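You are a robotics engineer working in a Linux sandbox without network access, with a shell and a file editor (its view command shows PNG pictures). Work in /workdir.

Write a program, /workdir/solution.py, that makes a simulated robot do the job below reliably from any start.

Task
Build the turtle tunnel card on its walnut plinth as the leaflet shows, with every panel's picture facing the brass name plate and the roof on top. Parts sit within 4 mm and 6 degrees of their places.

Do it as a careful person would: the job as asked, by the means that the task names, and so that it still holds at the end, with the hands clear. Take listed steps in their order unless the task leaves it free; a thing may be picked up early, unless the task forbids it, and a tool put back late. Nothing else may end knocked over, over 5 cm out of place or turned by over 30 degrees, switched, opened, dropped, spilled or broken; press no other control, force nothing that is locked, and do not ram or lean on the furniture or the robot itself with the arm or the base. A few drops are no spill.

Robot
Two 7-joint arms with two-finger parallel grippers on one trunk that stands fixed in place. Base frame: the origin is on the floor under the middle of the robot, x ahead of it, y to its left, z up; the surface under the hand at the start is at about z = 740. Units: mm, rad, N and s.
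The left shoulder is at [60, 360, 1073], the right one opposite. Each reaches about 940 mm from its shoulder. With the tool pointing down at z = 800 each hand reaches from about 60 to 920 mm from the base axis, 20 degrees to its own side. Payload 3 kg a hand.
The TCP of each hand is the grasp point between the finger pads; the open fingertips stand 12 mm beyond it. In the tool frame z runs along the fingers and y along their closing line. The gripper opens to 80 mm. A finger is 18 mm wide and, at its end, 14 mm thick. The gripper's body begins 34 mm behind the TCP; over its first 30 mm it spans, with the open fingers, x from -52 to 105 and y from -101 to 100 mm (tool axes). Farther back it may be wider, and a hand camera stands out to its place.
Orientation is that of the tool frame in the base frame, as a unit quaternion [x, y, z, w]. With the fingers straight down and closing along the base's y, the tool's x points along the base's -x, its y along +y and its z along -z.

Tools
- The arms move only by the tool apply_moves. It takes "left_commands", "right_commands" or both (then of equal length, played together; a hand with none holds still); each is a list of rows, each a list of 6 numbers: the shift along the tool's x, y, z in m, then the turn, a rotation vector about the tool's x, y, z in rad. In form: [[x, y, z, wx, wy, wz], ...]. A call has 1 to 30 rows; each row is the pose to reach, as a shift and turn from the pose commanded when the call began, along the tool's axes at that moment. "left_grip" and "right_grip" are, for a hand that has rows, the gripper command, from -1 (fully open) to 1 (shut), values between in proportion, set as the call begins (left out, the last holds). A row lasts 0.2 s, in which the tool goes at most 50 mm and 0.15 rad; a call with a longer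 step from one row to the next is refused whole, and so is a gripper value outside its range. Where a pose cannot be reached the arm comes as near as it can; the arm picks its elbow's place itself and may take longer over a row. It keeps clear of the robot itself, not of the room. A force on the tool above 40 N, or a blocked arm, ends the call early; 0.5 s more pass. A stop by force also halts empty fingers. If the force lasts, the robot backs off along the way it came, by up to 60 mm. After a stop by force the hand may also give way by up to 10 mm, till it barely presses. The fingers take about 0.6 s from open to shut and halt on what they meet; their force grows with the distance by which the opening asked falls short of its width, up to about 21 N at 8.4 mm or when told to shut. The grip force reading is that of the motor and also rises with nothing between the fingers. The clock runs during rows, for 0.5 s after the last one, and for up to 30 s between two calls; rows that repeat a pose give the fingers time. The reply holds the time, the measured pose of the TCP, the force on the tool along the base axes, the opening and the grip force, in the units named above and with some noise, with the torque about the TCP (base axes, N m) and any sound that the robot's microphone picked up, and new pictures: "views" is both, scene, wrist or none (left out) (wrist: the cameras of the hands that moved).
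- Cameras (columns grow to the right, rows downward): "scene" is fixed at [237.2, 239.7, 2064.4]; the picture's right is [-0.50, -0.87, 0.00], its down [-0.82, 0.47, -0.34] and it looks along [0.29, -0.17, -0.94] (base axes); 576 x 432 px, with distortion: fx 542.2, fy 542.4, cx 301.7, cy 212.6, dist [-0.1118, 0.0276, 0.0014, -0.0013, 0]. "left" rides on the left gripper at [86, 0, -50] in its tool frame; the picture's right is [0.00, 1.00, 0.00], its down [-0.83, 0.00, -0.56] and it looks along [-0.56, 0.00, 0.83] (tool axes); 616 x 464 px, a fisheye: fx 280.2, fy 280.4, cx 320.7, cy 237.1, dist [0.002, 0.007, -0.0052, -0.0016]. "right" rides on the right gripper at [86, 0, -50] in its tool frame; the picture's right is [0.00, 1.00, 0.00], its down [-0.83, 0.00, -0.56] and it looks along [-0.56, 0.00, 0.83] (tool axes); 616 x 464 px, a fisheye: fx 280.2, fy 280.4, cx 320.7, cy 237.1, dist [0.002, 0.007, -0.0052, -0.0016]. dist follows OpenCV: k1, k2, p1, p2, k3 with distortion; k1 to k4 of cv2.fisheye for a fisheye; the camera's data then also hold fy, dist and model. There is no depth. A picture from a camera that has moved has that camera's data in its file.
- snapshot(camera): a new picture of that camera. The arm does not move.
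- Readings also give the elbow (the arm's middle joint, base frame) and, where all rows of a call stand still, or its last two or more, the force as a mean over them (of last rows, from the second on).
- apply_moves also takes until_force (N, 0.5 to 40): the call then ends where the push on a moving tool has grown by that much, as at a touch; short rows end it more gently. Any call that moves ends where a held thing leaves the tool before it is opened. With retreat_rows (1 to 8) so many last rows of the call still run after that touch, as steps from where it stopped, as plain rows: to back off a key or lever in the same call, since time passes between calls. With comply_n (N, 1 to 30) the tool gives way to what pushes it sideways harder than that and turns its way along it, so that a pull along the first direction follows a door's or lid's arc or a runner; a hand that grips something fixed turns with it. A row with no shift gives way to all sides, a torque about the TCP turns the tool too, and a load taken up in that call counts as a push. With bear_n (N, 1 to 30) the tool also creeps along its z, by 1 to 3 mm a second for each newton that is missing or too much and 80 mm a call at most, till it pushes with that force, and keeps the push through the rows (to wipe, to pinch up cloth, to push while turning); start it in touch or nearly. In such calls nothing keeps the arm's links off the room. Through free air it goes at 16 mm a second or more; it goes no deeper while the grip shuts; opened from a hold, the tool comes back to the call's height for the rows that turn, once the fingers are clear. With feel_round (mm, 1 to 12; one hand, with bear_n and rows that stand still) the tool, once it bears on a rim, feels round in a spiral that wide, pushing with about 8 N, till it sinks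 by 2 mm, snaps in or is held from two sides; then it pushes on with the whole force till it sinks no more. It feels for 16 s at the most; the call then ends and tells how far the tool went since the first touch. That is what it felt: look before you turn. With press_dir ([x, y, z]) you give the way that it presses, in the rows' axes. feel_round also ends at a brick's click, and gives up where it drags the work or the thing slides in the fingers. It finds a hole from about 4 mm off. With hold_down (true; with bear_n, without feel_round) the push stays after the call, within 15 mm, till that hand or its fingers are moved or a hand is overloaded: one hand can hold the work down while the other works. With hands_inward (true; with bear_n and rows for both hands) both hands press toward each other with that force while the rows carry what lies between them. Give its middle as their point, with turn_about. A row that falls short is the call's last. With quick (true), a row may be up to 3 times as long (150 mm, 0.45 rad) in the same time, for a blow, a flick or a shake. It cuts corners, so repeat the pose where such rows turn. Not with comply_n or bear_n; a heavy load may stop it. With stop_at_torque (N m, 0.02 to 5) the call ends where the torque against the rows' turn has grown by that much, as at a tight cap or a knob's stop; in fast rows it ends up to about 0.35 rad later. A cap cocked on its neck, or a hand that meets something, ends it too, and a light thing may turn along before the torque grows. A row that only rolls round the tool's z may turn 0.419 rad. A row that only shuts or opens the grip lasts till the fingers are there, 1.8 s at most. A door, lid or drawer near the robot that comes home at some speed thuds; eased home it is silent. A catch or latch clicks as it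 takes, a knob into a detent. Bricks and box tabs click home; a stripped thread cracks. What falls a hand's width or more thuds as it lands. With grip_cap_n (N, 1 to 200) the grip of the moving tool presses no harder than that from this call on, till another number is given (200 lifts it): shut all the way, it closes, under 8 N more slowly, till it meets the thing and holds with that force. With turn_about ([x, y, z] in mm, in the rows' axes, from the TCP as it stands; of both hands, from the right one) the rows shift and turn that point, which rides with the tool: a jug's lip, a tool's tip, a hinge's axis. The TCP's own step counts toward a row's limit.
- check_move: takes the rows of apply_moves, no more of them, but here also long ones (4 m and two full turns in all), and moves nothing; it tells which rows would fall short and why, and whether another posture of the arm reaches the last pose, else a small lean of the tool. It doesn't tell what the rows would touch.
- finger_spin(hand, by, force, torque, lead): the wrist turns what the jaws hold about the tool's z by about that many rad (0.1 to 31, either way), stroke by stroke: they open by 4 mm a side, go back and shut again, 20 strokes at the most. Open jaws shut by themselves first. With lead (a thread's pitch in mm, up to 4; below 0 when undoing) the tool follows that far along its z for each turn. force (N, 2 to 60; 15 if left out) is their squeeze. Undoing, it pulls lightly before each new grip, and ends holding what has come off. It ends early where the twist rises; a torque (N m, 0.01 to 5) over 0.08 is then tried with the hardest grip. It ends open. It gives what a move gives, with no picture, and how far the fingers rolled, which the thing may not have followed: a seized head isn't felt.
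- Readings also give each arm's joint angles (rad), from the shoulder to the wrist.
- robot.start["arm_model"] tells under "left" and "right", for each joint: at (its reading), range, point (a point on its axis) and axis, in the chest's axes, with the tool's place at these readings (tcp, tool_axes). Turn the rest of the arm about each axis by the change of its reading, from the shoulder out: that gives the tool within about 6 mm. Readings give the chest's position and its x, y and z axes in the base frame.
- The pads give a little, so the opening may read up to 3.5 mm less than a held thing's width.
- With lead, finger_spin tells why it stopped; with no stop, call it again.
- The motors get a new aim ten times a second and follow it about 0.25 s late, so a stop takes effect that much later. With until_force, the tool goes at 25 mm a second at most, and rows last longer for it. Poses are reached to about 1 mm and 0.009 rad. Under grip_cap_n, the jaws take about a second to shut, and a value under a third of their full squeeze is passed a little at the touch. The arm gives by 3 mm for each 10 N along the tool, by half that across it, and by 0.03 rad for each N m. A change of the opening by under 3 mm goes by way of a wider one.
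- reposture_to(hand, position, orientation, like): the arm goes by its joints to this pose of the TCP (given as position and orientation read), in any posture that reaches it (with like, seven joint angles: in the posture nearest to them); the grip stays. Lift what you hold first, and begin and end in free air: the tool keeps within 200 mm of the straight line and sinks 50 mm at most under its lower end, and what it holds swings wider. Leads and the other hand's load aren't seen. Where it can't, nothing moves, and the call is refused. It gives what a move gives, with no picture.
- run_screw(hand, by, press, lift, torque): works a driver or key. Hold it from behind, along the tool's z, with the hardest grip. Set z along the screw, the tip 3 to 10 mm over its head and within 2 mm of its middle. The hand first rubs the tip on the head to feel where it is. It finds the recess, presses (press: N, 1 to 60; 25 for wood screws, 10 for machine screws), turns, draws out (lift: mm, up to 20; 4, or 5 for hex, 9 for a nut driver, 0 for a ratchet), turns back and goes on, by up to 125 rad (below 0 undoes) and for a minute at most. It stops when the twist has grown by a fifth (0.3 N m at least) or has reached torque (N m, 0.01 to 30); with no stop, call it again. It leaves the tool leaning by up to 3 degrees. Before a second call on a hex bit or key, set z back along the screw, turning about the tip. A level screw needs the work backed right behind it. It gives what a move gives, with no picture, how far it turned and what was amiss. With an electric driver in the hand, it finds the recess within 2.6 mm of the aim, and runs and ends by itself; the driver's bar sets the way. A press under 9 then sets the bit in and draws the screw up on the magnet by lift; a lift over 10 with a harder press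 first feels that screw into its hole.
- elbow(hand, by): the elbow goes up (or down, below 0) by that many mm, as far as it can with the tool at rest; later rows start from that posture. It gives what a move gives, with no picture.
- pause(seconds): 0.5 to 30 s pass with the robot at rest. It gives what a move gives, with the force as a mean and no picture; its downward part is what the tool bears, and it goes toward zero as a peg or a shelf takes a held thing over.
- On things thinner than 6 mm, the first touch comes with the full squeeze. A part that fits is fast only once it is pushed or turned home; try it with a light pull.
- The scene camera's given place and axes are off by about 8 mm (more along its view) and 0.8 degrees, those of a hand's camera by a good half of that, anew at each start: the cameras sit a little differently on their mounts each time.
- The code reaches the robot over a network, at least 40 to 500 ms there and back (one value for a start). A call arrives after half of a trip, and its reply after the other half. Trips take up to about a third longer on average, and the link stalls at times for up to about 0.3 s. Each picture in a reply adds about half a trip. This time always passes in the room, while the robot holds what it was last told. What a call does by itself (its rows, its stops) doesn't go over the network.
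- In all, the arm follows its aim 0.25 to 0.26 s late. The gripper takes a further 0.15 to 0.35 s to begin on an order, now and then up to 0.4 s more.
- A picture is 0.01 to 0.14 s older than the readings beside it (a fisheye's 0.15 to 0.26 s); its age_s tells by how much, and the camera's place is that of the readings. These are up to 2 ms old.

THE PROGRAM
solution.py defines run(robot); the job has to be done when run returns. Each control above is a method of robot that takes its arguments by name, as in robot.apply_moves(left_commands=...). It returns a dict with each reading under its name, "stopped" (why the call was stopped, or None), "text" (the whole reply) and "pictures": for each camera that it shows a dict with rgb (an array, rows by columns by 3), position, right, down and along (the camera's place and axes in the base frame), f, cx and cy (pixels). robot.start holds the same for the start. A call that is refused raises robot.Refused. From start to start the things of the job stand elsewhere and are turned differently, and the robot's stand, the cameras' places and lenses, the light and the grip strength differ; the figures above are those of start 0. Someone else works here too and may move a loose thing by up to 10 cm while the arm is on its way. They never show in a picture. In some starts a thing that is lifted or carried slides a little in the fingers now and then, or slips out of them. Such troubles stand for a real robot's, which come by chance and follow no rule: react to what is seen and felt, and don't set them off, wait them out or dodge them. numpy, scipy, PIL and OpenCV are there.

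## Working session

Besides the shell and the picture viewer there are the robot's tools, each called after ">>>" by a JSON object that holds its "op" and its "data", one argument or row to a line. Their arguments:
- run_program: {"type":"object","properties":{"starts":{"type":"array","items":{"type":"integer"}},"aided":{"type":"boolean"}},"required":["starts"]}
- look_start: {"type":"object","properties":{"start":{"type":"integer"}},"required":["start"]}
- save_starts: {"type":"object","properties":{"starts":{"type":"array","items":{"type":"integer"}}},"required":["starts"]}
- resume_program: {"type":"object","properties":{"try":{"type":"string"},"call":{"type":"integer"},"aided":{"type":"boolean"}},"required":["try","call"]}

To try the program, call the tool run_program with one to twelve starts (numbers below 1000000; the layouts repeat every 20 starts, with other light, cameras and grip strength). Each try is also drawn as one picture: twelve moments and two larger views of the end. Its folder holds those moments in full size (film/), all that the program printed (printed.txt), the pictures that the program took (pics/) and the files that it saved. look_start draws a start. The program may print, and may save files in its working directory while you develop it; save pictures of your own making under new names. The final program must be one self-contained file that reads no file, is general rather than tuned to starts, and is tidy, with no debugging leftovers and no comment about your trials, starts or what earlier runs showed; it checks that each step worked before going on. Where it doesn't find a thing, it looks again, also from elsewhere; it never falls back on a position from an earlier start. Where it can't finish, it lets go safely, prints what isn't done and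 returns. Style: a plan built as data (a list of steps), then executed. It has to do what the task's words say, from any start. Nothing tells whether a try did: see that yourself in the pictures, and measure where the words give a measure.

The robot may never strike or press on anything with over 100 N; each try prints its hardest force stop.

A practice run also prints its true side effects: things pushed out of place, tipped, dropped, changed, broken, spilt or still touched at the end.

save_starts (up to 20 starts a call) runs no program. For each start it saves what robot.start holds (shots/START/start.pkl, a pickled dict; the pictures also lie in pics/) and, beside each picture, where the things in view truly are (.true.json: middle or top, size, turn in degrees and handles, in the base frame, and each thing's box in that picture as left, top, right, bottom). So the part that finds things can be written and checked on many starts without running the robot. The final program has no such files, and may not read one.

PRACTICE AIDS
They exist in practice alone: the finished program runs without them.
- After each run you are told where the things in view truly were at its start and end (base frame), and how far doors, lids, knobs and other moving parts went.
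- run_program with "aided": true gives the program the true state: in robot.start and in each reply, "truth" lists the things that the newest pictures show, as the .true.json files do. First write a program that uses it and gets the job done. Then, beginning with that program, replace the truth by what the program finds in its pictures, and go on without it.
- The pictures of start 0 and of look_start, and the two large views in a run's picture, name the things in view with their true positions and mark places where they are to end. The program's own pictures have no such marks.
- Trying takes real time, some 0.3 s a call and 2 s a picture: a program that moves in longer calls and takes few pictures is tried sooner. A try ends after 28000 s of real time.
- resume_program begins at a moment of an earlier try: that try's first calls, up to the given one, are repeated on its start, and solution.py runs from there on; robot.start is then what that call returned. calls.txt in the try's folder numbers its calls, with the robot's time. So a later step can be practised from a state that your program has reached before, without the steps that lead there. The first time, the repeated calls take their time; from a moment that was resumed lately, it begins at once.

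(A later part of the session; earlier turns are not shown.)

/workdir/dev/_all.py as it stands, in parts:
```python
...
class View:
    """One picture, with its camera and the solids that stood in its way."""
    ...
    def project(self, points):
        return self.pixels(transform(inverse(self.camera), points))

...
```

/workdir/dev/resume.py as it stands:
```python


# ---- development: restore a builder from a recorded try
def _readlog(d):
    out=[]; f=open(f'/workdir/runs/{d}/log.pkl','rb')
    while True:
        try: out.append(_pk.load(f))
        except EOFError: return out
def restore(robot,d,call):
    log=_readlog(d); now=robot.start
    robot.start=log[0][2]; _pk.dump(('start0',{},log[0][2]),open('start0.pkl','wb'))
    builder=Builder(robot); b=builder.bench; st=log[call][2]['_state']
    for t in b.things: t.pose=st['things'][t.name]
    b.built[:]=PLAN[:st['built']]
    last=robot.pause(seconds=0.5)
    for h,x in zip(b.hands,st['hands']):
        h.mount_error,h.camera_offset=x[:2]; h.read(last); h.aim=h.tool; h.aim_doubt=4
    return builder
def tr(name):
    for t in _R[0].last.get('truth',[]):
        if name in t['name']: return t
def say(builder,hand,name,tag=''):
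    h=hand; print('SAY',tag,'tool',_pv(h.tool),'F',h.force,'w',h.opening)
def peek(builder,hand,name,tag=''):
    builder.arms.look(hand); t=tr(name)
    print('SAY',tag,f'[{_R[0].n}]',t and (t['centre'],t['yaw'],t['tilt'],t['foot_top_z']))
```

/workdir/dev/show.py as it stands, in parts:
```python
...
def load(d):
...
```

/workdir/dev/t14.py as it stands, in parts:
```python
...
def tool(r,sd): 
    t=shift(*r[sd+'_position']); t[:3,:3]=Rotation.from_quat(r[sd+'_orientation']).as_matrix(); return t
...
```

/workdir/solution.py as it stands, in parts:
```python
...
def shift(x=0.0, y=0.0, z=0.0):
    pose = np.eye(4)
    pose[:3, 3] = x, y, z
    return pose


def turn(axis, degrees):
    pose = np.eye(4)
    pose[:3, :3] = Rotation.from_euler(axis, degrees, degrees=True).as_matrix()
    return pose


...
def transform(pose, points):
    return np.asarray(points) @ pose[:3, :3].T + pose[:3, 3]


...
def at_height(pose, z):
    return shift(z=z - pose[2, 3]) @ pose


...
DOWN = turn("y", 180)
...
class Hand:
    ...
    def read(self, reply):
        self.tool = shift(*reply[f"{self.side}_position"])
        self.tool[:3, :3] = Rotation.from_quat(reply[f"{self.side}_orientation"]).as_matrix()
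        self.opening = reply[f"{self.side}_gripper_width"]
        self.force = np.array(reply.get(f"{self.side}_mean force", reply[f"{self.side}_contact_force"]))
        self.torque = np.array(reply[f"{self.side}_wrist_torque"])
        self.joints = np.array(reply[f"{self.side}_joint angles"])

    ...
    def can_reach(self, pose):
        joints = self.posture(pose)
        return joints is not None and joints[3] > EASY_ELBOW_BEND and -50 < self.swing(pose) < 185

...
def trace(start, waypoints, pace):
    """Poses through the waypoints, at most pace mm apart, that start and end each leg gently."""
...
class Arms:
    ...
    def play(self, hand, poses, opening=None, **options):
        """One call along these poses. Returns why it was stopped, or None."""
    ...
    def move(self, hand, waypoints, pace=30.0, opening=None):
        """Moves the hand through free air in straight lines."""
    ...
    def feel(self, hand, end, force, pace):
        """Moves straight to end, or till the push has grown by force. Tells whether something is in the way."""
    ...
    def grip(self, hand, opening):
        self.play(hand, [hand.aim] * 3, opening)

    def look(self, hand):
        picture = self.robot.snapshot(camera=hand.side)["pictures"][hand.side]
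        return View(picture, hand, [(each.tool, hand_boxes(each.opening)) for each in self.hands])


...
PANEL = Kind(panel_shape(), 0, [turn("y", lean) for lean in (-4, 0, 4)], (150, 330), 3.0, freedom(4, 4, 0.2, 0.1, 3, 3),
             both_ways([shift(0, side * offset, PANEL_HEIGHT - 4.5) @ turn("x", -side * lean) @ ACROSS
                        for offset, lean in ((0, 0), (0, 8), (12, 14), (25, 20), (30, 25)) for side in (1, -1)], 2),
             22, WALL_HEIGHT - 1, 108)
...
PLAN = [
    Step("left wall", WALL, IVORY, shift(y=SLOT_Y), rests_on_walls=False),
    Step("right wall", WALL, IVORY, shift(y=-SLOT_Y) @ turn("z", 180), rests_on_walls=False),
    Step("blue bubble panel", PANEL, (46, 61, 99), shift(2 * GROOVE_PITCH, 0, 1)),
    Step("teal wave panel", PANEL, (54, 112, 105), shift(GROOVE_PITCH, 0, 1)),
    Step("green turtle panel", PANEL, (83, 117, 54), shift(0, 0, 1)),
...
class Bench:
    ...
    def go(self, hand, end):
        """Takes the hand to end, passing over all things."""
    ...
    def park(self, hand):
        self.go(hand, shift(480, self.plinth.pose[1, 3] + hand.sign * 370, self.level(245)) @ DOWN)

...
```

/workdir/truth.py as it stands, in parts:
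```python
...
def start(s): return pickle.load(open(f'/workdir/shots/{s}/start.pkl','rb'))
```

>>> {"op": "resume_program", "data": {
  "try": "015_start14",
  "call": 182,
  "aided": true
}}

```text
start 14: the program ran to its end; ended at 372 s after 21 calls; force stops 0; side effects: none; picture: runs/022_start14/film.png
truly, at the start (base frame, mm): grooved side wall middle [722.0, 104.0, 805.0], turned -90.0 degrees; grooved side wall middle [722.0, -144.0, 805.0], turned 90.0 degrees; cream window panel middle [770.0, -252.0, 791.0], turned -90.0 degrees; pink coral panel middle [589.0, 212.0, 791.0], turned -90.0 degrees; green turtle panel middle [770.0, 212.0, 791.0], turned -90.0 degrees; teal wave panel middle [700.0, -252.0, 791.0], turned -90.0 degrees; blue bubble panel middle [680.0, 212.0, 791.0], turned -90.0 degrees; walnut roof middle [564.0, -213.0, 764.0], turned -21.0 degrees; walnut plinth middle [680.0, -20.0, 763.0], turned -90.0 degrees; tunnel card board middle [677.0, -20.0, 752.0], turned -90.0 degrees; tunnel card leaflet middle [942.0, -20.0, 873.0], turned -90.0 degrees
truly, at the end (base frame, mm): grooved side wall middle [686.0, 37.0, 813.0], turned -90.0 degrees; grooved side wall middle [686.0, -77.0, 813.0], turned 90.0 degrees; cream window panel middle [769.0, -252.0, 791.0], turned -90.0 degrees; pink coral panel middle [589.0, 212.0, 791.0], turned -90.0 degrees; green turtle panel middle [729.0, 210.0, 758.0], turned -90.0 degrees; teal wave panel middle [704.0, -20.0, 815.0], turned -90.0 degrees; blue bubble panel middle [722.0, -19.0, 815.0], turned -90.0 degrees; walnut roof middle [564.0, -213.0, 764.0], turned -21.0 degrees; walnut plinth middle [679.0, -20.0, 763.0], turned -90.0 degrees; tunnel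 card board middle [677.0, -20.0, 752.0], turned -90.0 degrees; tunnel card leaflet middle [942.0, -20.0, 873.0], turned -90.0 degrees
SAY True
SAY down tool [ 737.1   258.6   771.8  -165.05   -0.17  177.78] F [ 0.  -0.3  0.6] w 40.2
SAY in tool [ 736.6   253.    771.9  -165.05   -0.17  177.78] F [ 0.   0.4 -0.4] w 40.2
SAY  [9] ([729.0, 215.0, 758.0], -90.0, 99, [751.0, 766.0])
SAY tip [737.15 269.1  758.  ]
SAY  [11] ([729.0, 214.0, 758.0], -90.0, 99, [751.0, 766.0])
SAY tip [736.89 267.54 759.15]
SAY  [13] ([729.0, 212.0, 758.0], -90.0, 99, [751.0, 766.0])
SAY tip [737.25 266.88 760.34]
SAY  [15] ([729.0, 211.0, 758.0], -90.0, 99, [751.0, 766.0])
SAY tip [737.54 266.19 763.31]
SAY  [17] ([729.0, 210.0, 758.0], -90.0, 99, [751.0, 766.0])
SAY tip [737.22 264.93 767.28]
SAY  [19] ([729.0, 210.0, 758.0], -90.0, 99, [751.0, 766.0])
SAY tip [736.58 263.47 771.1 ]
SAY  [21] ([729.0, 210.0, 758.0], -90.0, 99, [751.0, 766.0])
```

```bash
cd /workdir; cat > dev/x8.py <<'E'
def _run(robot):
    B=restore(robot,'015_start14',182); b=B.bench; A=B.arms; L,R=b.hands
    b.park(R)
    p=b.parts[PLAN[5]]; g=max([g for g,w in PANEL.grips[:4] if L.can_reach(p.pose@g)],key=lambda g:0)
    T=p.pose@g
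    b.go(L,p.pose@shift(z=35)@g); A.grip(L,24); A.move(L,[T],pace=8)
    for cap in (4,8):
        A.play(L,[L.aim]*8,0,grip_cap_n=cap); print('SAY grip',robot.last['left_grip_force'],L.opening)
        for k in range(3):
            st=A.play(L,trace(L.aim,[L.aim@shift(z=3)],1)+[L.aim@shift(z=3)]*3,until_force=35); say(B,L,'',str(st)[:20])
        A.grip(L,24); A.move(L,[T],pace=8)
E
cat src/*.py dev/rec.py dev/resume.py dev/x8.py > solution.py
```

```text
(no output)
```

>>> {"op": "resume_program", "data": {
  "try": "015_start14",
  "call": 182,
  "aided": true
}}

```text
start 14: the program ran to its end; ended at 385 s after 19 calls; force stops 0; side effects: none; picture: runs/023_start14/film.png
truly, at the start (base frame, mm): grooved side wall middle [722.0, 104.0, 805.0], turned -90.0 degrees; grooved side wall middle [722.0, -144.0, 805.0], turned 90.0 degrees; cream window panel middle [770.0, -252.0, 791.0], turned -90.0 degrees; pink coral panel middle [589.0, 212.0, 791.0], turned -90.0 degrees; green turtle panel middle [770.0, 212.0, 791.0], turned -90.0 degrees; teal wave panel middle [700.0, -252.0, 791.0], turned -90.0 degrees; blue bubble panel middle [680.0, 212.0, 791.0], turned -90.0 degrees; walnut roof middle [564.0, -213.0, 764.0], turned -21.0 degrees; walnut plinth middle [680.0, -20.0, 763.0], turned -90.0 degrees; tunnel card board middle [677.0, -20.0, 752.0], turned -90.0 degrees; tunnel card leaflet middle [942.0, -20.0, 873.0], turned -90.0 degrees
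truly, at the end (base frame, mm): grooved side wall middle [686.0, 37.0, 813.0], turned -90.0 degrees; grooved side wall middle [686.0, -77.0, 813.0], turned 90.0 degrees; cream window panel middle [770.0, -252.0, 791.0], turned -90.0 degrees; pink coral panel middle [589.0, 211.0, 791.0], turned -90.0 degrees; green turtle panel middle [730.0, 217.0, 758.0], turned -89.0 degrees; teal wave panel middle [704.0, -20.0, 815.0], turned -90.0 degrees; blue bubble panel middle [722.0, -19.0, 815.0], turned -90.0 degrees; walnut roof middle [564.0, -213.0, 764.0], turned -21.0 degrees; walnut plinth middle [679.0, -20.0, 763.0], turned -90.0 degrees; tunnel card board middle [677.0, -20.0, 752.0], turned -90.0 degrees; tunnel card leaflet middle [942.0, -20.0, 873.0], turned -90.0 degrees
SAY grip 20.2 1.8
SAY None tool [586.4  212.4  826.7  174.24  -0.07  90.17] F [-2.53  0.66  6.4 ] w 1.8
SAY None tool [586.7  212.3  826.7  174.16   0.01  90.16] F [-3.49  1.31 14.46] w 1.8
SAY None tool [587.4  212.2  819.6  174.17   0.01  90.24] F [-2.15  0.83 11.31] w 2.4
SAY grip 7.1 1.8
SAY None tool [586.2  211.9  825.8  174.49   0.    90.08] F [-1.31  1.08  6.23] w 1.8
SAY None tool [587.7  211.6  825.4  174.33   0.    90.08] F [-2.5   1.44 12.17] w 2.0
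SAY None tool [588.3  211.2  825.5  174.17   0.01  90.24] F [-3.11  2.13 18.7 ] w 2.1
```

```bash
cd /workdir; cat > dev/x9.py <<'E'
def hook(frame,u,w,theta,opening):
    # frame: x outward, z up; finger A's inner tip edge at (u,w); tool leans outward by theta
    return frame@shift(u,0,w)@turn('y',theta)@shift(-opening/2,0,11.2)@turn('z',-90)@DOWN
def _run(robot):
    B=restore(robot,'015_start14',182); b=B.bench; A=B.arms; L,R=b.hands
    b.park(R)
    # push outward with the outer face of a finger
    T=shift(738,216-55-22,751+12.5)@DOWN
    b.go(L,shift(z=30)@T); A.grip(L,0); A.feel(L,T,2,3); say(B,L,'','down')
    A.feel(L,shift(y=8+30)@T,8,3); say(B,L,'','pushed')
    A.move(L,[shift(y=-3)@L.aim,shift(y=-3,z=40)@L.aim]); peek(B,L,'green')
    t=tr('green'); Lp=110; op=70; TH=32
    F=shift(t['centre'][0],t['centre'][1],740)@turn('z',t['yaw']+180)@shift(-55)
    w0=10
    s=hook(F,Lp+4,w0,TH,op)
    A.grip(L,op); A.move(L,[shift(z=50)@s]); 
    print('SAY',A.feel(L,s,3,3)); say(B,L,'green','down')
    def at(phi):
        slide=min(2+phi*0.6,14); depth=6*min(max(phi-20,0)/30,1)
        p=np.radians(phi); t=np.radians(TH)
        return hook(F,Lp*np.cos(p)-slide-depth*np.sin(t),w0+Lp*np.sin(p)-depth*np.cos(t),TH,op)
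    for a,z in ((0,0),(0,3),(3,10),(10,30),(30,50),(50,58)):
        st=A.play(L,trace(L.aim,[at(a)],2)+[at(p) for p in np.linspace(a,z,9)[1:]]+[at(z)],until_force=10)
        print('SAY tip',z,st,transform(L.tool,(0,op/2*np.sign(L.tool[1,1]),11.2))); peek(B,L,'green')
E
cat src/*.py dev/rec.py dev/resume.py dev/x9.py > solution.py
```

```text
(no output)
```

>>> {"op": "resume_program", "data": {
  "try": "015_start14",
  "call": 182,
  "aided": true
}}

```text
start 14: the program ran to its end; ended at 388 s after 26 calls; force stops 0; side effects: none; picture: runs/024_start14/film.png
truly, at the start (base frame, mm): grooved side wall middle [722.0, 104.0, 805.0], turned -90.0 degrees; grooved side wall middle [722.0, -144.0, 805.0], turned 90.0 degrees; cream window panel middle [770.0, -252.0, 791.0], turned -90.0 degrees; pink coral panel middle [589.0, 212.0, 791.0], turned -90.0 degrees; green turtle panel middle [770.0, 212.0, 791.0], turned -90.0 degrees; teal wave panel middle [700.0, -252.0, 791.0], turned -90.0 degrees; blue bubble panel middle [680.0, 212.0, 791.0], turned -90.0 degrees; walnut roof middle [564.0, -213.0, 764.0], turned -21.0 degrees; walnut plinth middle [680.0, -20.0, 763.0], turned -90.0 degrees; tunnel card board middle [677.0, -20.0, 752.0], turned -90.0 degrees; tunnel card leaflet middle [942.0, -20.0, 873.0], turned -90.0 degrees
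truly, at the end (base frame, mm): grooved side wall middle [687.0, 37.0, 813.0], turned -90.0 degrees; grooved side wall middle [686.0, -77.0, 813.0], turned 90.0 degrees; cream window panel middle [769.0, -252.0, 791.0], turned -90.0 degrees; pink coral panel middle [589.0, 212.0, 791.0], turned -90.0 degrees; green turtle panel middle [730.0, 214.0, 758.0], turned -90.0 degrees; teal wave panel middle [704.0, -22.0, 815.0], turned -90.0 degrees; blue bubble panel middle [723.0, -22.0, 815.0], turned -90.0 degrees; walnut roof middle [564.0, -213.0, 764.0], turned -21.0 degrees; walnut plinth middle [679.0, -20.0, 763.0], turned -90.0 degrees; tunnel card board middle [677.0, -20.0, 752.0], turned -90.0 degrees; tunnel card leaflet middle [942.0, -20.0, 873.0], turned -90.0 degrees
SAY down tool [ 737.4   140.    791.7  -179.66    0.23 -179.77] F [-0.4  0.6  0.2] w 0.2
SAY pushed tool [ 738.5   160.1   774.4  -179.77    0.23 -179.77] F [0.8 0.  0.4] w 0.2
SAY  [11] ([730.0, 217.0, 758.0], -89.0, 99, [751.0, 766.0])
SAY True
SAY down tool [ 729.5   252.3   787.5  -148.31   -0.08 -179.31] F [0.2 0.  0.4] w 70.6
SAY tip 0 stopped in row 4 (left hand): the force on the tool changed by as much as was asked; the commanded pose now lies on the row's line, as far along as the tool got
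SAY  [16] ([730.0, 217.0, 758.0], -89.0, 99, [751.0, 766.0])
SAY tip 3 stopped in row 5 (left hand): the force on the tool changed by as much as was asked; the commanded pose now lies on the row's line, as far along as the tool got
SAY  [18] ([730.0, 217.0, 758.0], -89.0, 99, [751.0, 766.0])
SAY tip 10 stopped in row 4 (left hand): the force on the tool changed by as much as was asked; the commanded pose now lies on the row's line, as far along as the tool go
SAY  [20] ([730.0, 217.0, 758.0], -89.0, 99, [751.0, 766.0])
SAY tip 30 None [729.86 243.79 801.74]
SAY  [22] ([730.0, 214.0, 758.0], -90.0, 99, [751.0, 766.0])
SAY tip 50 None [729.52 216.99 828.64]
SAY  [24] ([730.0, 214.0, 758.0], -90.0, 99, [751.0, 766.0])
SAY tip 58 None [730.02 204.59 838.04]
SAY  [26] ([730.0, 214.0, 758.0], -90.0, 99, [751.0, 766.0])
```

```bash
cd /workdir; python - <<'E'
s=open('dev/x9.py').read()
a=s.index("    # push outward"); z=s.index("    t=tr('green')")
s=s[:a]+'''    T=shift(733,216,770)@DOWN
    b.go(L,shift(z=20)@T); A.grip(L,80); A.feel(L,T,2,2); say(B,L,'','down')
    T=at_height(T,L.tool[2,3]-1)
    A.play(L,trace(L.aim,[T,shift(y=36)@T],4)+[shift(y=36)@T]); say(B,L,'','dragged')
    A.play(L,trace(L.aim,[shift(z=30)@L.aim],10)); peek(B,L,'green')
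'''+s[z:]
s=s.replace("print('SAY tip',z,st,","print('SAY tip',z,str(st)[:20],")
open('dev/x9.py','w').write(s)
E
cat src/*.py dev/rec.py dev/resume.py dev/x9.py > solution.py
```

```text
(no output)
```

>>> {"op": "resume_program", "data": {
  "try": "015_start14",
  "call": 182,
  "aided": true
}}

```text
start 14: the program ran to its end; ended at 390 s after 25 calls; force stops 0; side effects: none; picture: runs/025_start14/film.png
truly, at the start (base frame, mm): grooved side wall middle [722.0, 104.0, 805.0], turned -90.0 degrees; grooved side wall middle [722.0, -144.0, 805.0], turned 90.0 degrees; cream window panel middle [770.0, -252.0, 791.0], turned -90.0 degrees; pink coral panel middle [589.0, 212.0, 791.0], turned -90.0 degrees; green turtle panel middle [770.0, 212.0, 791.0], turned -90.0 degrees; teal wave panel middle [700.0, -252.0, 791.0], turned -90.0 degrees; blue bubble panel middle [680.0, 212.0, 791.0], turned -90.0 degrees; walnut roof middle [564.0, -213.0, 764.0], turned -21.0 degrees; walnut plinth middle [680.0, -20.0, 763.0], turned -90.0 degrees; tunnel card board middle [677.0, -20.0, 752.0], turned -90.0 degrees; tunnel card leaflet middle [942.0, -20.0, 873.0], turned -90.0 degrees
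truly, at the end (base frame, mm): grooved side wall middle [686.0, 37.0, 813.0], turned -90.0 degrees; grooved side wall middle [686.0, -77.0, 813.0], turned 90.0 degrees; cream window panel middle [769.0, -252.0, 791.0], turned -90.0 degrees; pink coral panel middle [589.0, 212.0, 791.0], turned -90.0 degrees; green turtle panel middle [730.0, 225.0, 758.0], turned -90.0 degrees; teal wave panel middle [704.0, -20.0, 815.0], turned -90.0 degrees; blue bubble panel middle [722.0, -20.0, 815.0], turned -90.0 degrees; walnut roof middle [564.0, -213.0, 764.0], turned -21.0 degrees; walnut plinth middle [679.0, -20.0, 763.0], turned -90.0 degrees; tunnel card board middle [677.0, -20.0, 752.0], turned -90.0 degrees; tunnel card leaflet middle [942.0, -20.0, 873.0], turned -90.0 degrees
SAY down tool [ 733.2   216.    773.8   179.77   -0.23 -180.  ] F [0.  1.7 0.4] w 80.2
SAY dragged tool [ 733.2   251.5   773.   -179.77    0.    179.89] F [-0.9 -1.3  2.4] w 80.2
SAY  [10] ([731.0, 232.0, 758.0], -90.0, 99, [751.0, 766.0])
SAY False
SAY down tool [ 732.1   267.4   778.   -147.7     0.03  179.89] F [ 0.13  0.16 -0.36] w 70.0
SAY tip 0 None [732.18 290.45 750.63]
SAY  [15] ([731.0, 232.0, 758.0], -90.0, 99, [751.0, 766.0])
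SAY tip 3 stopped in row 6 (le [731.2  287.01 754.18]
SAY  [17] ([731.0, 232.0, 758.0], -90.0, 99, [751.0, 766.0])
SAY tip 10 None [731.04 277.37 768.49]
SAY  [19] ([730.0, 225.0, 758.0], -90.0, 99, [751.0, 766.0])
SAY tip 30 None [730.9  257.67 803.49]
SAY  [21] ([730.0, 225.0, 758.0], -90.0, 99, [751.0, 766.0])
SAY tip 50 None [731.04 231.57 828.99]
SAY  [23] ([730.0, 225.0, 758.0], -90.0, 99, [751.0, 766.0])
SAY tip 58 None [731.14 218.47 838.79]
SAY  [25] ([730.0, 225.0, 758.0], -90.0, 99, [751.0, 766.0])
```

```bash
cd /workdir; python - <<'E'
s=open('dev/x9.py').read()
a=s.index("    T=shift(733,216,770)"); z=s.index("    t=tr('green')")
s=s[:a]+'''    F=shift(733,216-55,751)@turn('z',90)
    T=hook(F,-22,4,13,0)
    b.go(L,shift(z=25)@T); A.grip(L,0); print('SAY',A.feel(L,T,2,2)); say(B,L,'','down')
    print('SAY',A.feel(L,shift(y=8+32)@L.aim,6,3)); say(B,L,'','pushed')
    A.move(L,[shift(y=-3)@L.aim,shift(y=-3,z=40)@L.aim]); peek(B,L,'green')
'''+s[z:]
open('dev/x9.py','w').write(s)
E
cat src/*.py dev/rec.py dev/resume.py dev/x9.py > solution.py
```

```text
(no output)
```

>>> {"op": "resume_program", "data": {
  "try": "015_start14",
  "call": 182,
  "aided": true
}}

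```text
start 14: the program ran to its end; ended at 389 s after 26 calls; force stops 0; side effects: none; picture: runs/026_start14/film.png
truly, at the start (base frame, mm): grooved side wall middle [722.0, 104.0, 805.0], turned -90.0 degrees; grooved side wall middle [722.0, -144.0, 805.0], turned 90.0 degrees; cream window panel middle [770.0, -252.0, 791.0], turned -90.0 degrees; pink coral panel middle [589.0, 212.0, 791.0], turned -90.0 degrees; green turtle panel middle [770.0, 212.0, 791.0], turned -90.0 degrees; teal wave panel middle [700.0, -252.0, 791.0], turned -90.0 degrees; blue bubble panel middle [680.0, 212.0, 791.0], turned -90.0 degrees; walnut roof middle [564.0, -213.0, 764.0], turned -21.0 degrees; walnut plinth middle [680.0, -20.0, 763.0], turned -90.0 degrees; tunnel card board middle [677.0, -20.0, 752.0], turned -90.0 degrees; tunnel card leaflet middle [942.0, -20.0, 873.0], turned -90.0 degrees
truly, at the end (base frame, mm): grooved side wall middle [686.0, 37.0, 813.0], turned -90.0 degrees; grooved side wall middle [686.0, -77.0, 813.0], turned 90.0 degrees; cream window panel middle [769.0, -252.0, 791.0], turned -90.0 degrees; pink coral panel middle [589.0, 212.0, 791.0], turned -90.0 degrees; green turtle panel middle [729.0, 217.0, 758.0], turned -90.0 degrees; teal wave panel middle [704.0, -20.0, 815.0], turned -90.0 degrees; blue bubble panel middle [722.0, -19.0, 815.0], turned -90.0 degrees; walnut roof middle [564.0, -213.0, 764.0], turned -21.0 degrees; walnut plinth middle [679.0, -20.0, 763.0], turned -90.0 degrees; tunnel card board middle [677.0, -20.0, 752.0], turned -90.0 degrees; tunnel card leaflet middle [942.0, -20.0, 873.0], turned -90.0 degrees
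SAY False
SAY down tool [ 733.8   141.6   765.9  -167.26    0.13  179.9 ] F [-0.04  0.42  0.19] w 0.2
SAY True
SAY pushed tool [ 732.5   149.4   766.   -167.26    0.01  179.89] F [-1.4  0.   0. ] w 0.2
SAY  [11] ([730.0, 220.0, 758.0], -89.0, 99, [751.0, 766.0])
SAY True
SAY down tool [ 728.7   255.6   787.3  -147.95   -0.21 -178.87] F [ 0.6 -0.2 -0.6] w 69.9
SAY tip 0 stopped in row 5 (le [727.91 277.87 759.28]
SAY  [16] ([730.0, 220.0, 758.0], -89.0, 99, [751.0, 766.0])
SAY tip 3 stopped in row 4 (le [727.97 278.47 759.58]
SAY  [18] ([730.0, 220.0, 758.0], -89.0, 99, [751.0, 766.0])
SAY tip 10 stopped in row 5 (le [727.87 278.09 759.59]
SAY  [20] ([730.0, 220.0, 758.0], -89.0, 99, [751.0, 766.0])
SAY tip 30 None [729.46 245.91 801.94]
SAY  [22] ([729.0, 217.0, 758.0], -90.0, 99, [751.0, 766.0])
SAY tip 50 None [728.86 220.51 827.94]
SAY  [24] ([729.0, 217.0, 758.0], -90.0, 99, [751.0, 766.0])
SAY tip 58 None [728.96 207.51 838.24]
SAY  [26] ([729.0, 217.0, 758.0], -90.0, 99, [751.0, 766.0])
```

```bash
cd /workdir; python - <<'E'
s=open('dev/x9.py').read()
a=s.index("    b.park(R)"); z=s.index("    t=tr('green')")
s=s[:a]+'''    A.play(L,trace(L.aim,[shift(z=40)@L.aim],10)); peek(B,L,'green')
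'''+s[z:]
s=s.replace("((0,0),(0,3),(3,10),(10,30),(30,50),(50,58))","((0,0),(0,3),(3,6),(6,10),(10,30),(30,50),(50,58))")
open('dev/x10.py','w').write(s)
E
cat src/*.py dev/rec.py dev/resume.py dev/x10.py > solution.py
```

```text
(no output)
```

>>> {"op": "resume_program", "data": {
  "try": "016_start14",
  "call": 200,
  "aided": true
}}

```text
start 14: the program ran to its end; ended at 415 s after 20 calls; force stops 0; side effects: none; picture: runs/027_start14/film.png
truly, at the start (base frame, mm): grooved side wall middle [722.0, 104.0, 805.0], turned -90.0 degrees; grooved side wall middle [722.0, -144.0, 805.0], turned 90.0 degrees; cream window panel middle [770.0, -252.0, 791.0], turned -90.0 degrees; pink coral panel middle [589.0, 212.0, 791.0], turned -90.0 degrees; green turtle panel middle [770.0, 212.0, 791.0], turned -90.0 degrees; teal wave panel middle [700.0, -252.0, 791.0], turned -90.0 degrees; blue bubble panel middle [680.0, 212.0, 791.0], turned -90.0 degrees; walnut roof middle [564.0, -213.0, 764.0], turned -21.0 degrees; walnut plinth middle [680.0, -20.0, 763.0], turned -90.0 degrees; tunnel card board middle [677.0, -20.0, 752.0], turned -90.0 degrees; tunnel card leaflet middle [942.0, -20.0, 873.0], turned -90.0 degrees
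truly, at the end (base frame, mm): grooved side wall middle [686.0, 37.0, 813.0], turned -90.0 degrees; grooved side wall middle [686.0, -77.0, 813.0], turned 90.0 degrees; cream window panel middle [770.0, -252.0, 791.0], turned -90.0 degrees; pink coral panel middle [589.0, 212.0, 791.0], turned -90.0 degrees; green turtle panel middle [730.0, 250.0, 758.0], turned -90.0 degrees; teal wave panel middle [704.0, -20.0, 815.0], turned -90.0 degrees; blue bubble panel middle [722.0, -19.0, 815.0], turned -90.0 degrees; walnut roof middle [564.0, -213.0, 764.0], turned -21.0 degrees; walnut plinth middle [679.0, -20.0, 763.0], turned -90.0 degrees; tunnel card board middle [677.0, -20.0, 752.0], turned -90.0 degrees; tunnel card leaflet middle [942.0, -20.0, 873.0], turned -90.0 degrees
SAY  [3] ([731.0, 257.0, 758.0], -90.0, 99, [751.0, 766.0])
SAY False
SAY down tool [ 731.1   291.7   776.9  -147.95   -0.08  179.86] F [0.04 0.05 0.09] w 69.6
SAY tip 0 None [732.02 310.72 748.93]
SAY  [8] ([731.0, 257.0, 758.0], -90.0, 99, [751.0, 766.0])
SAY tip 3 None [731.32 307.92 754.63]
SAY  [10] ([731.0, 254.0, 759.0], -91.0, 99, [751.0, 767.0])
SAY tip 6 None [731.22 306.02 760.33]
SAY  [12] ([730.0, 250.0, 758.0], -90.0, 99, [751.0, 766.0])
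SAY tip 10 None [731.22 302.22 769.13]
SAY  [14] ([730.0, 250.0, 758.0], -90.0, 99, [751.0, 766.0])
SAY tip 30 None [730.92 282.52 802.13]
SAY  [16] ([730.0, 250.0, 758.0], -90.0, 99, [751.0, 766.0])
SAY tip 50 None [731.42 255.62 828.43]
SAY  [18] ([730.0, 250.0, 758.0], -90.0, 99, [751.0, 766.0])
SAY tip 58 None [731.32 244.02 836.83]
SAY  [20] ([730.0, 250.0, 758.0], -90.0, 99, [751.0, 766.0])
```

```bash
cd /workdir; echo 0 > dev/variant; cat > dev/x11.py <<'E'
def hook(frame,u,w,theta,opening,roll=0):
    return frame@shift(u,0,w)@turn('x',roll)@turn('y',theta)@shift(-opening/2,0,11.2)@turn('z',-90)@DOWN
def _run(robot):
    k=int(_os.environ.get('V',0))
    B=restore(robot,'015_start14',182); b=B.bench; A=B.arms; L,R=b.hands
    A.play(L,trace(L.aim,[shift(z=40)@L.aim],10)); peek(B,L,'green')
    for TH,op,roll,excess in ((20,50,-9,.45),(35,78,0,.6),(35,78,-9,.9)):
        t=tr('green'); Lp=110
        F=shift(t['centre'][0],t['centre'][1],740)@turn('z',t['yaw']+180)@shift(-55)
        th=np.radians(TH); w0=14*np.sin(th)+1.5+(1.5 if roll else 0)
        face=(18-w0)*np.tan(th)
        if F[1,3]+Lp-face-6<291: print('SAY too little overhang'); break
        s=hook(F,Lp-face+4,w0,TH,op,roll)
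        A.grip(L,op); A.move(L,[shift(z=50)@s]); 
        print('SAY',TH,A.feel(L,s,3,3)); say(B,L,'green','down')
        def at(phi):
            slide=face+2+min(phi*1.9*excess,18)
            p=np.radians(phi)
            return hook(F,Lp*np.cos(p)-slide,w0+Lp*np.sin(p),TH,op,roll)
        A.play(L,trace(L.aim,[at(0)],4)+[at(p) for p in (1.5,4,8,13,19,25,30,30)])
        print('SAY tip',transform(L.tool,(0,op/2*np.sign(L.tool[1,1]),11.2))); peek(B,L,'green')
        if tr('green')['centre'][2]>765: break
E
cat src/*.py dev/rec.py dev/resume.py dev/x11.py > solution.py
```

```text
(no output)
```

>>> {"op": "resume_program", "data": {
  "try": "016_start14",
  "call": 200,
  "aided": true
}}

```text
start 14: the program ran to its end; ended at 395 s after 8 calls; force stops 0; side effects: none; picture: runs/028_start14/film.png
truly, at the start (base frame, mm): grooved side wall middle [722.0, 104.0, 805.0], turned -90.0 degrees; grooved side wall middle [722.0, -144.0, 805.0], turned 90.0 degrees; cream window panel middle [770.0, -252.0, 791.0], turned -90.0 degrees; pink coral panel middle [589.0, 212.0, 791.0], turned -90.0 degrees; green turtle panel middle [770.0, 212.0, 791.0], turned -90.0 degrees; teal wave panel middle [700.0, -252.0, 791.0], turned -90.0 degrees; blue bubble panel middle [680.0, 212.0, 791.0], turned -90.0 degrees; walnut roof middle [564.0, -213.0, 764.0], turned -21.0 degrees; walnut plinth middle [680.0, -20.0, 763.0], turned -90.0 degrees; tunnel card board middle [677.0, -20.0, 752.0], turned -90.0 degrees; tunnel card leaflet middle [942.0, -20.0, 873.0], turned -90.0 degrees
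truly, at the end (base frame, mm): grooved side wall middle [686.0, 37.0, 813.0], turned -90.0 degrees; grooved side wall middle [686.0, -77.0, 813.0], turned 90.0 degrees; cream window panel middle [770.0, -252.0, 791.0], turned -90.0 degrees; pink coral panel middle [589.0, 212.0, 791.0], turned -90.0 degrees; green turtle panel middle [730.0, 243.0, 758.0], turned -90.0 degrees; teal wave panel middle [704.0, -20.0, 815.0], turned -90.0 degrees; blue bubble panel middle [722.0, -19.0, 815.0], turned -90.0 degrees; walnut roof middle [564.0, -213.0, 764.0], turned -21.0 degrees; walnut plinth middle [679.0, -20.0, 763.0], turned -90.0 degrees; tunnel card board middle [677.0, -20.0, 752.0], turned -90.0 degrees; tunnel card leaflet middle [942.0, -20.0, 873.0], turned -90.0 degrees
SAY  [3] ([731.0, 257.0, 758.0], -90.0, 99, [751.0, 766.0])
SAY 20 True
SAY down tool [ 727.6   292.5   766.   -160.03    9.11  179.86] F [-0.3 -0.7  0.2] w 49.6
SAY tip [730.44 273.36 802.67]
SAY  [8] ([730.0, 243.0, 758.0], -90.0, 99, [751.0, 766.0])
SAY too little overhang
```

```bash
cd /workdir; ls shots | head -30 | tr '\n' ' '; python - <<'E'
import cv2,glob,numpy as np
ims=[cv2.imread(glob.glob(f'/workdir/shots/{s}/pics/*scene.png')[0]) for s in (0,1,3,7,14,18)]
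cv2.imwrite('/tmp/m.png',np.vstack([np.hstack(ims[:3]),np.hstack(ims[3:])]))
E
```

```text
0 1 10 11 12 13 14 15 16 17 18 19 2 3 4 5 6 7 8 9 
```

View /tmp/m.png

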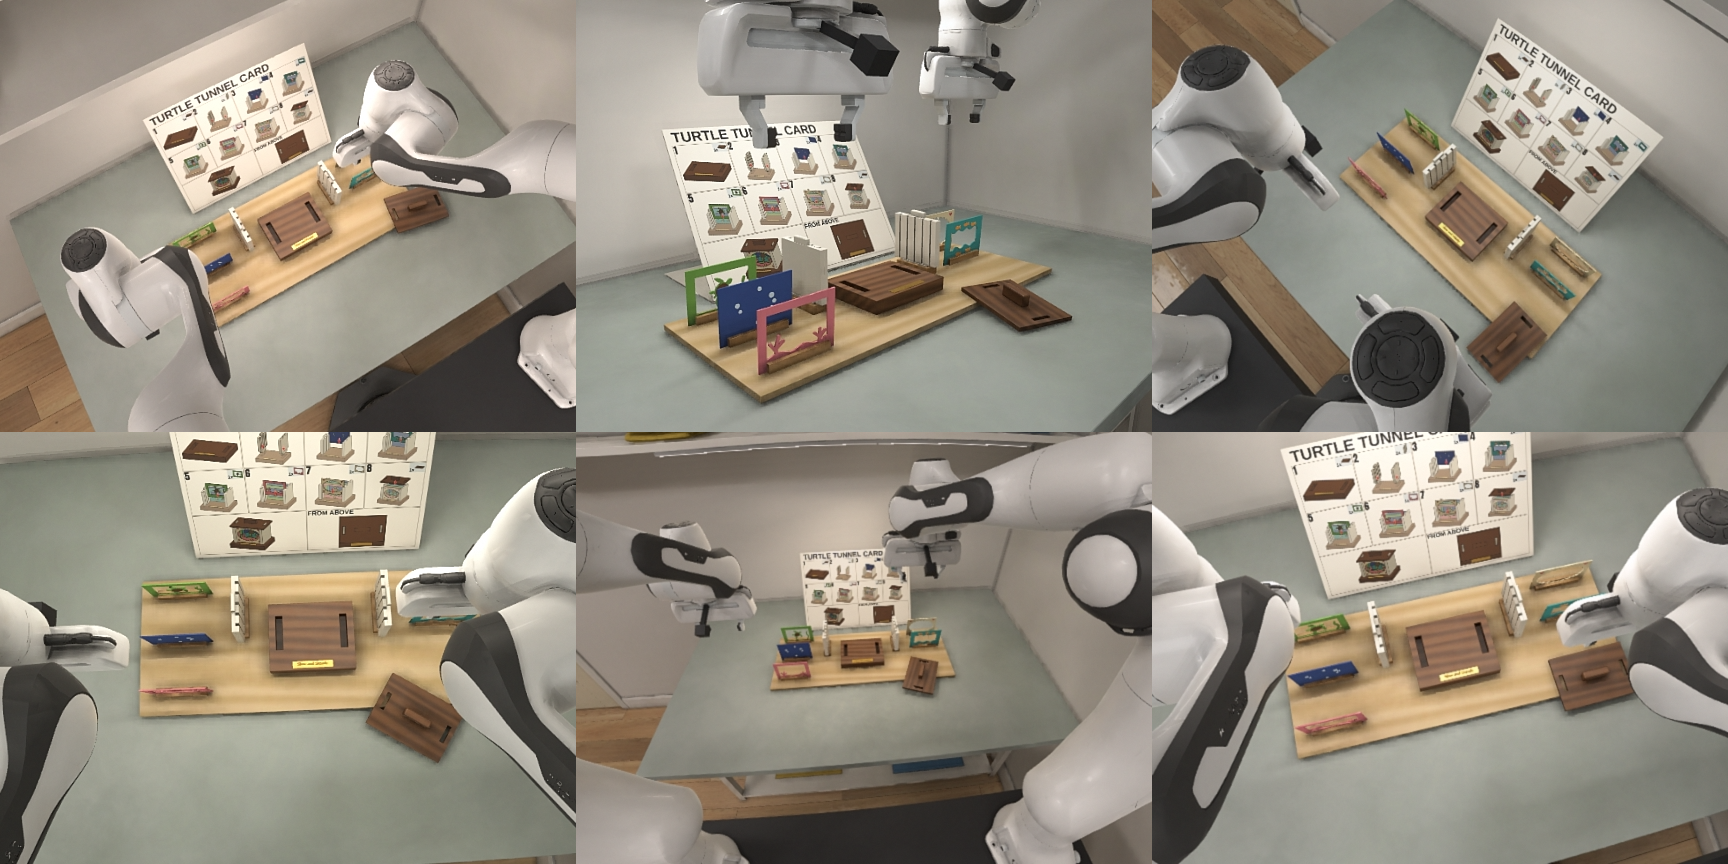

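```bash
cd /workdir/dev; python - <<'E'
from common import *
from scipy.optimize import least_squares
for s,pts in ((0,[(300,418),(500,290),(12,217),(95,428),(425,22),(420,385),(560,290)]),(14,[(637-576,776-432),(1000-576,783-432),(720-576,600-432)]),(3,[(1215-1152,238),(1330-1152,370),(1185-1152,290),(1290-1152,425)])):
    st=pickle.load(open(f'/workdir/shots/{s}/start.pkl','rb')); v=View(st['pictures']['scene'])
    import json
    tj=json.load(open(glob.glob(f'/workdir/shots/{s}/pics/*scene.true.json')[0]))
    tj=tj if isinstance(tj,list) else tj.get('things',tj)
    print(s,[t['centre'] for t in tj if 'board' in t['name']])
    for p in pts:
        r=least_squares(lambda x:v.project(np.array([[x[0],x[1],740.]]))[0]-p,[500,0]); print('  ',p,r.x)
st=pickle.load(open(f'/workdir/shots/0/start.pkl','rb')); print(st['arm_model']['left'])
E
```

```text
0 [[627.0, 30.0, 752.0]]
   (300, 418) [211.32 258.86]
   (500, 290) [ 219.18 -324.95]
   (12, 217) [1021.77  677.96]
   (95, 428) [425.41 687.73]
   (425, 22) [ 991.87 -628.69]
   (420, 385) [132.15 -22.87]
   (560, 290) [ 138.8  -460.45]
14 [[677.0, -20.0, 752.0]]
   (61, 344) [252.4  620.45]
   (424, 351) [ 162.83 -348.84]
   (144, 168) [1054.14  617.89]
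3 [[677.0, 130.0, 752.0]]
   (63, 238) [228.28 546.84]
   (178, 370) [238.08 118.23]
   (33, 290) [102.54 493.36]
   (138, 425) [104.9   93.58]
{'at': [-0.09721, -0.07732, 0.02339, 2.20156, 0.00209, 1.01735, -0.0747], 'range': [[-2.86234, 2.86234], [-1.72788, 1.72788], [-2.86234, 2.86234], [0.10472, 3.03687], [-2.86234, 2.86234], [-0.57596, 3.12414], [-3.64774, 2.07694]], 'point': [[60.0, 360.0, 0.0], [60.0, 360.0, 0.0], [35.7, 357.6, 315.1], [117.7, 363.7, 321.4], [486.7, 391.3, 189.8], [486.7, 391.3, 189.8], [574.5, 397.9, 82.8]], 'axis': [[0.0, 0.0, -1.0], [-0.0971, 0.9953, 0.0], [0.0769, 0.0075, -0.997], [-0.0738, 0.9973, 0.0018], [-0.8484, -0.0638, 0.5256], [-0.075, 0.9972, 0.0], [0.0, 0.0, 1.0]], 'slides': [False, False, False, False, False, False, False], 'tcp': [574.5, 397.9, -17.2], 'tool_axes': [[-1.0, -0.0004, 0.0], [-0.0004, 1.0, 0.0], [0.0, 0.0, -1.0]]}
```

```bash
cd /workdir; cat > dev/x12.py <<'E'
def _run(robot):
    B=restore(robot,'015_start14',182); b=B.bench; A=B.arms; L,R=b.hands
    for err in (0,1.0,-1.0):
        A.look(L); t=tr('green'); 
        P=shift(t['centre'][0],t['centre'][1],740)@turn('z',t['yaw']+90)
        T=P@shift(err,0,12)@turn('z',-90)@DOWN
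        b.go(L,shift(z=25)@T); A.grip(L,80); A.move(L,[shift(z=5)@T],pace=8)
        print('SAY',A.feel(L,shift(z=-3)@T,6,1)); say(B,L,'','down'); peek(B,L,'green')
        T=shift(z=-1)@at_height(L.aim,L.tool[2,3]); A.play(L,[T]*3); say(B,L,'','press')
        A.play(L,[T]*8,0,grip_cap_n=6); say(B,L,'','closed')
        A.play(L,trace(L.aim,[shift(z=20)@T],4)); say(B,L,'','up'); peek(B,L,'green')
        A.feel(L,shift(z=1.5)@T,4,2); A.grip(L,80); A.move(L,[shift(z=40)@T],pace=8)
E
cat src/*.py dev/rec.py dev/resume.py dev/x12.py > solution.py
```

```text
(no output)
```

>>> {"op": "resume_program", "data": {
  "try": "016_start14",
  "call": 210,
  "aided": true
}}

```text
start 14: the program ran to its end; ended at 484 s after 44 calls; force stops 0; side effects: none; picture: runs/029_start14/film.png
truly, at the start (base frame, mm): grooved side wall middle [722.0, 104.0, 805.0], turned -90.0 degrees; grooved side wall middle [722.0, -144.0, 805.0], turned 90.0 degrees; cream window panel middle [770.0, -252.0, 791.0], turned -90.0 degrees; pink coral panel middle [589.0, 212.0, 791.0], turned -90.0 degrees; green turtle panel middle [770.0, 212.0, 791.0], turned -90.0 degrees; teal wave panel middle [700.0, -252.0, 791.0], turned -90.0 degrees; blue bubble panel middle [680.0, 212.0, 791.0], turned -90.0 degrees; walnut roof middle [564.0, -213.0, 764.0], turned -21.0 degrees; walnut plinth middle [680.0, -20.0, 763.0], turned -90.0 degrees; tunnel card board middle [677.0, -20.0, 752.0], turned -90.0 degrees; tunnel card leaflet middle [942.0, -20.0, 873.0], turned -90.0 degrees
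truly, at the end (base frame, mm): grooved side wall middle [686.0, 37.0, 813.0], turned -90.0 degrees; grooved side wall middle [686.0, -76.0, 813.0], turned 90.0 degrees; cream window panel middle [769.0, -252.0, 791.0], turned -90.0 degrees; pink coral panel middle [589.0, 212.0, 791.0], turned -90.0 degrees; green turtle panel middle [722.0, 376.0, 741.0], turned -87.0 degrees; teal wave panel middle [704.0, -20.0, 815.0], turned -90.0 degrees; blue bubble panel middle [722.0, -19.0, 815.0], turned -90.0 degrees; walnut roof middle [564.0, -213.0, 764.0], turned -21.0 degrees; tunnel card board middle [677.0, -20.0, 752.0], turned -90.0 degrees; walnut plinth middle [679.0, -20.0, 763.0], turned -90.0 degrees; tunnel card leaflet middle [942.0, -20.0, 873.0], turned -90.0 degrees
SAY True
SAY down tool [731.2  375.5  754.3  179.84   0.    93.08] F [0.6 0.7 0.8] w 80.0
SAY  [8] ([731.0, 375.0, 741.0], -87.0, 90, [740.0, 742.0])
SAY press tool [730.8  375.5  754.3  179.84   0.    93.08] F [0.56 0.2  3.64] w 80.1
SAY closed tool [731.2  375.1  754.3  179.84   0.    93.  ] F [-0.66  0.06  5.43] w 0.2
SAY up tool [730.8  375.2  773.   179.84   0.    93.  ] F [ 0.2 -0.1  0.7] w 0.2
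SAY  [12] ([731.0, 375.0, 741.0], -87.0, 90, [740.0, 742.0])
SAY True
SAY down tool [ 731.9   374.8   754.   -179.68   -0.01   93.  ] F [-0.4 -0.3  0.2] w 80.0
SAY  [22] ([731.0, 375.0, 741.0], -87.0, 90, [740.0, 742.0])
SAY press tool [ 732.5   375.7   754.   -179.59    0.07   93.  ] F [-0.19 -0.79  2.29] w 79.9
SAY closed tool [732.1  376.1  754.4  180.     0.    93.08] F [-0.16 -0.14  3.48] w 44.6
SAY up tool [732.2  375.9  772.   180.     0.    93.08] F [ 0.5 -0.3 -0.2] w 13.2
SAY  [26] ([720.0, 375.0, 741.0], -87.0, 90, [740.0, 742.0])
SAY True
SAY down tool [719.6  375.4  754.   179.92  -0.08  93.08] F [0.7 0.3 0.7] w 79.8
SAY  [37] ([721.0, 376.0, 741.0], -87.0, 90, [740.0, 742.0])
SAY press tool [718.9  375.1  754.2  179.67  -0.15  93.08] F [0.44 0.19 1.86] w 79.9
SAY closed tool [718.5  374.8  754.5  179.84   0.    93.  ] F [-0.78  0.08  5.62] w 0.0
SAY up tool [719.1  375.6  772.2  179.84   0.    93.  ] F [-0.6  0.  -0.8] w 0.0
SAY  [41] ([721.0, 376.0, 741.0], -87.0, 90, [740.0, 742.0])
```

```bash
cd /workdir; cat > dev/x13.py <<'E'
def _run(robot):
    B=restore(robot,'015_start14',182); b=B.bench; A=B.arms; L,R=b.hands
    T=shift(700,400,765)@turn('z',-90)@turn('y',-8)@DOWN
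    b.go(L,T); peek(B,L,'green')
    # flip
    A.move(L,[shift(z=40)@L.aim]); 
    op=56; Lp=80
    F=shift(748,279,740)@turn('z',90)
    def hook(u,w,theta): return F@shift(u,0,w)@turn('y',theta)@shift(-op/2,0,12)@turn('z',-90)@DOWN
    s=hook(Lp+4,1,3.5)
    b.go(L,shift(z=15)@s); A.grip(L,op)
    print('SAY',A.feel(L,shift(z=-2)@s,2,1)); say(B,L,'green','down')
    dz=L.tool[2,3]-s[2,3]
    def at(phi,out=0):
        p=np.radians(phi); return hook(Lp*np.cos(p)+out,1+dz+Lp*np.sin(p),min(3.5+phi*1.5,25))
    A.move(L,[at(0,4)])
    print('SAY',A.feel(L,at(0,-2),2,1)); say(B,L,'green','in')
    out=(L.tool[1,3]-at(0)[1,3])-0.5
    for a,z in ((0,2),(2,4),(4,7),(7,10),(10,15)):
        st=A.play(L,[at(p,out) for p in np.linspace(a,z,4)[1:]]+[at(z,out)],until_force=15); say(B,L,'',f'{z} {str(st)[:10]}'); peek(B,L,'green')
E
cat src/*.py dev/rec.py dev/resume.py dev/x13.py > solution.py; tail -1 runs/020_start14/calls.txt
```

```text
274 519.9 s snapshot
```

>>> {"op": "resume_program", "data": {
  "try": "020_start14",
  "call": 274,
  "aided": true
}}

```text
start 14: the program ran to its end; ended at 556 s after 22 calls; force stops 0; side effects: none; picture: runs/030_start14/film.png
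truly, at the start (base frame, mm): grooved side wall middle [722.0, 104.0, 805.0], turned -90.0 degrees; grooved side wall middle [722.0, -144.0, 805.0], turned 90.0 degrees; cream window panel middle [770.0, -252.0, 791.0], turned -90.0 degrees; pink coral panel middle [589.0, 212.0, 791.0], turned -90.0 degrees; green turtle panel middle [770.0, 212.0, 791.0], turned -90.0 degrees; teal wave panel middle [700.0, -252.0, 791.0], turned -90.0 degrees; blue bubble panel middle [680.0, 212.0, 791.0], turned -90.0 degrees; walnut roof middle [564.0, -213.0, 764.0], turned -21.0 degrees; walnut plinth middle [680.0, -20.0, 763.0], turned -90.0 degrees; tunnel card board middle [677.0, -20.0, 752.0], turned -90.0 degrees; tunnel card leaflet middle [942.0, -20.0, 873.0], turned -90.0 degrees
truly, at the end (base frame, mm): grooved side wall middle [686.0, 37.0, 813.0], turned -90.0 degrees; grooved side wall middle [686.0, -77.0, 813.0], turned 90.0 degrees; cream window panel middle [769.0, -252.0, 791.0], turned -90.0 degrees; pink coral panel middle [589.0, 212.0, 791.0], turned -90.0 degrees; green turtle panel middle [748.0, 319.0, 741.0], turned 180.0 degrees; teal wave panel middle [704.0, -20.0, 815.0], turned -90.0 degrees; blue bubble panel middle [722.0, -19.0, 815.0], turned -90.0 degrees; walnut roof middle [564.0, -213.0, 764.0], turned -21.0 degrees; tunnel card board middle [677.0, -20.0, 752.0], turned -90.0 degrees; walnut plinth middle [679.0, -20.0, 763.0], turned -90.0 degrees; tunnel card leaflet middle [942.0, -20.0, 873.0], turned -90.0 degrees
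SAY  [4] ([748.0, 319.0, 741.0], 180.0, 90, [740.0, 742.0])
SAY True
SAY down tool [ 748.2   335.5   754.8  -176.45    0.   -180.  ] F [ 0.1 -0.1  0. ] w 55.7
SAY True
SAY in tool [ 747.8   333.2   755.   -176.45    0.   -180.  ] F [-0.2  0.9 -0.1] w 55.3
SAY 2 None tool [ 748.4   333.6   758.9  -173.69    0.11 -179.99] F [ 0.1 -0.2 -0.3] w 55.8
SAY  [14] ([748.0, 319.0, 741.0], 180.0, 90, [740.0, 742.0])
SAY 4 None tool [ 748.4   334.2   762.9  -170.82   -0.22  179.87] F [ 0.  -0.4  0.5] w 55.8
SAY  [16] ([748.0, 319.0, 741.0], 180.0, 90, [740.0, 742.0])
SAY 7 None tool [ 747.9   335.4   769.1  -166.11   -0.1   179.87] F [0.  0.1 0.1] w 55.8
SAY  [18] ([748.0, 319.0, 741.0], 180.0, 90, [740.0, 742.0])
SAY 10 None tool [ 748.7   336.6   775.7  -161.47    0.04  179.77] F [ 0.3 -0.2  0.7] w 55.8
SAY  [20] ([748.0, 319.0, 741.0], 180.0, 90, [740.0, 742.0])
SAY 15 None tool [ 748.7   336.6   784.1  -155.29    0.02  179.89] F [ 0.4 -0.5  0. ] w 55.8
SAY  [22] ([748.0, 319.0, 741.0], 180.0, 90, [740.0, 742.0])
```

```bash
cd /workdir; python - <<'E'
import cv2,glob,numpy as np
f=sorted(glob.glob('/workdir/runs/030_start14/pics/*left.png')); print(len(f))
im=cv2.imread(f[-6])[::-1,::-1]; cv2.imwrite('/tmp/m.png',cv2.resize(im[60:330,100:520],None,fx=4,fy=4,interpolation=cv2.INTER_CUBIC))
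E
```

```text
7
```

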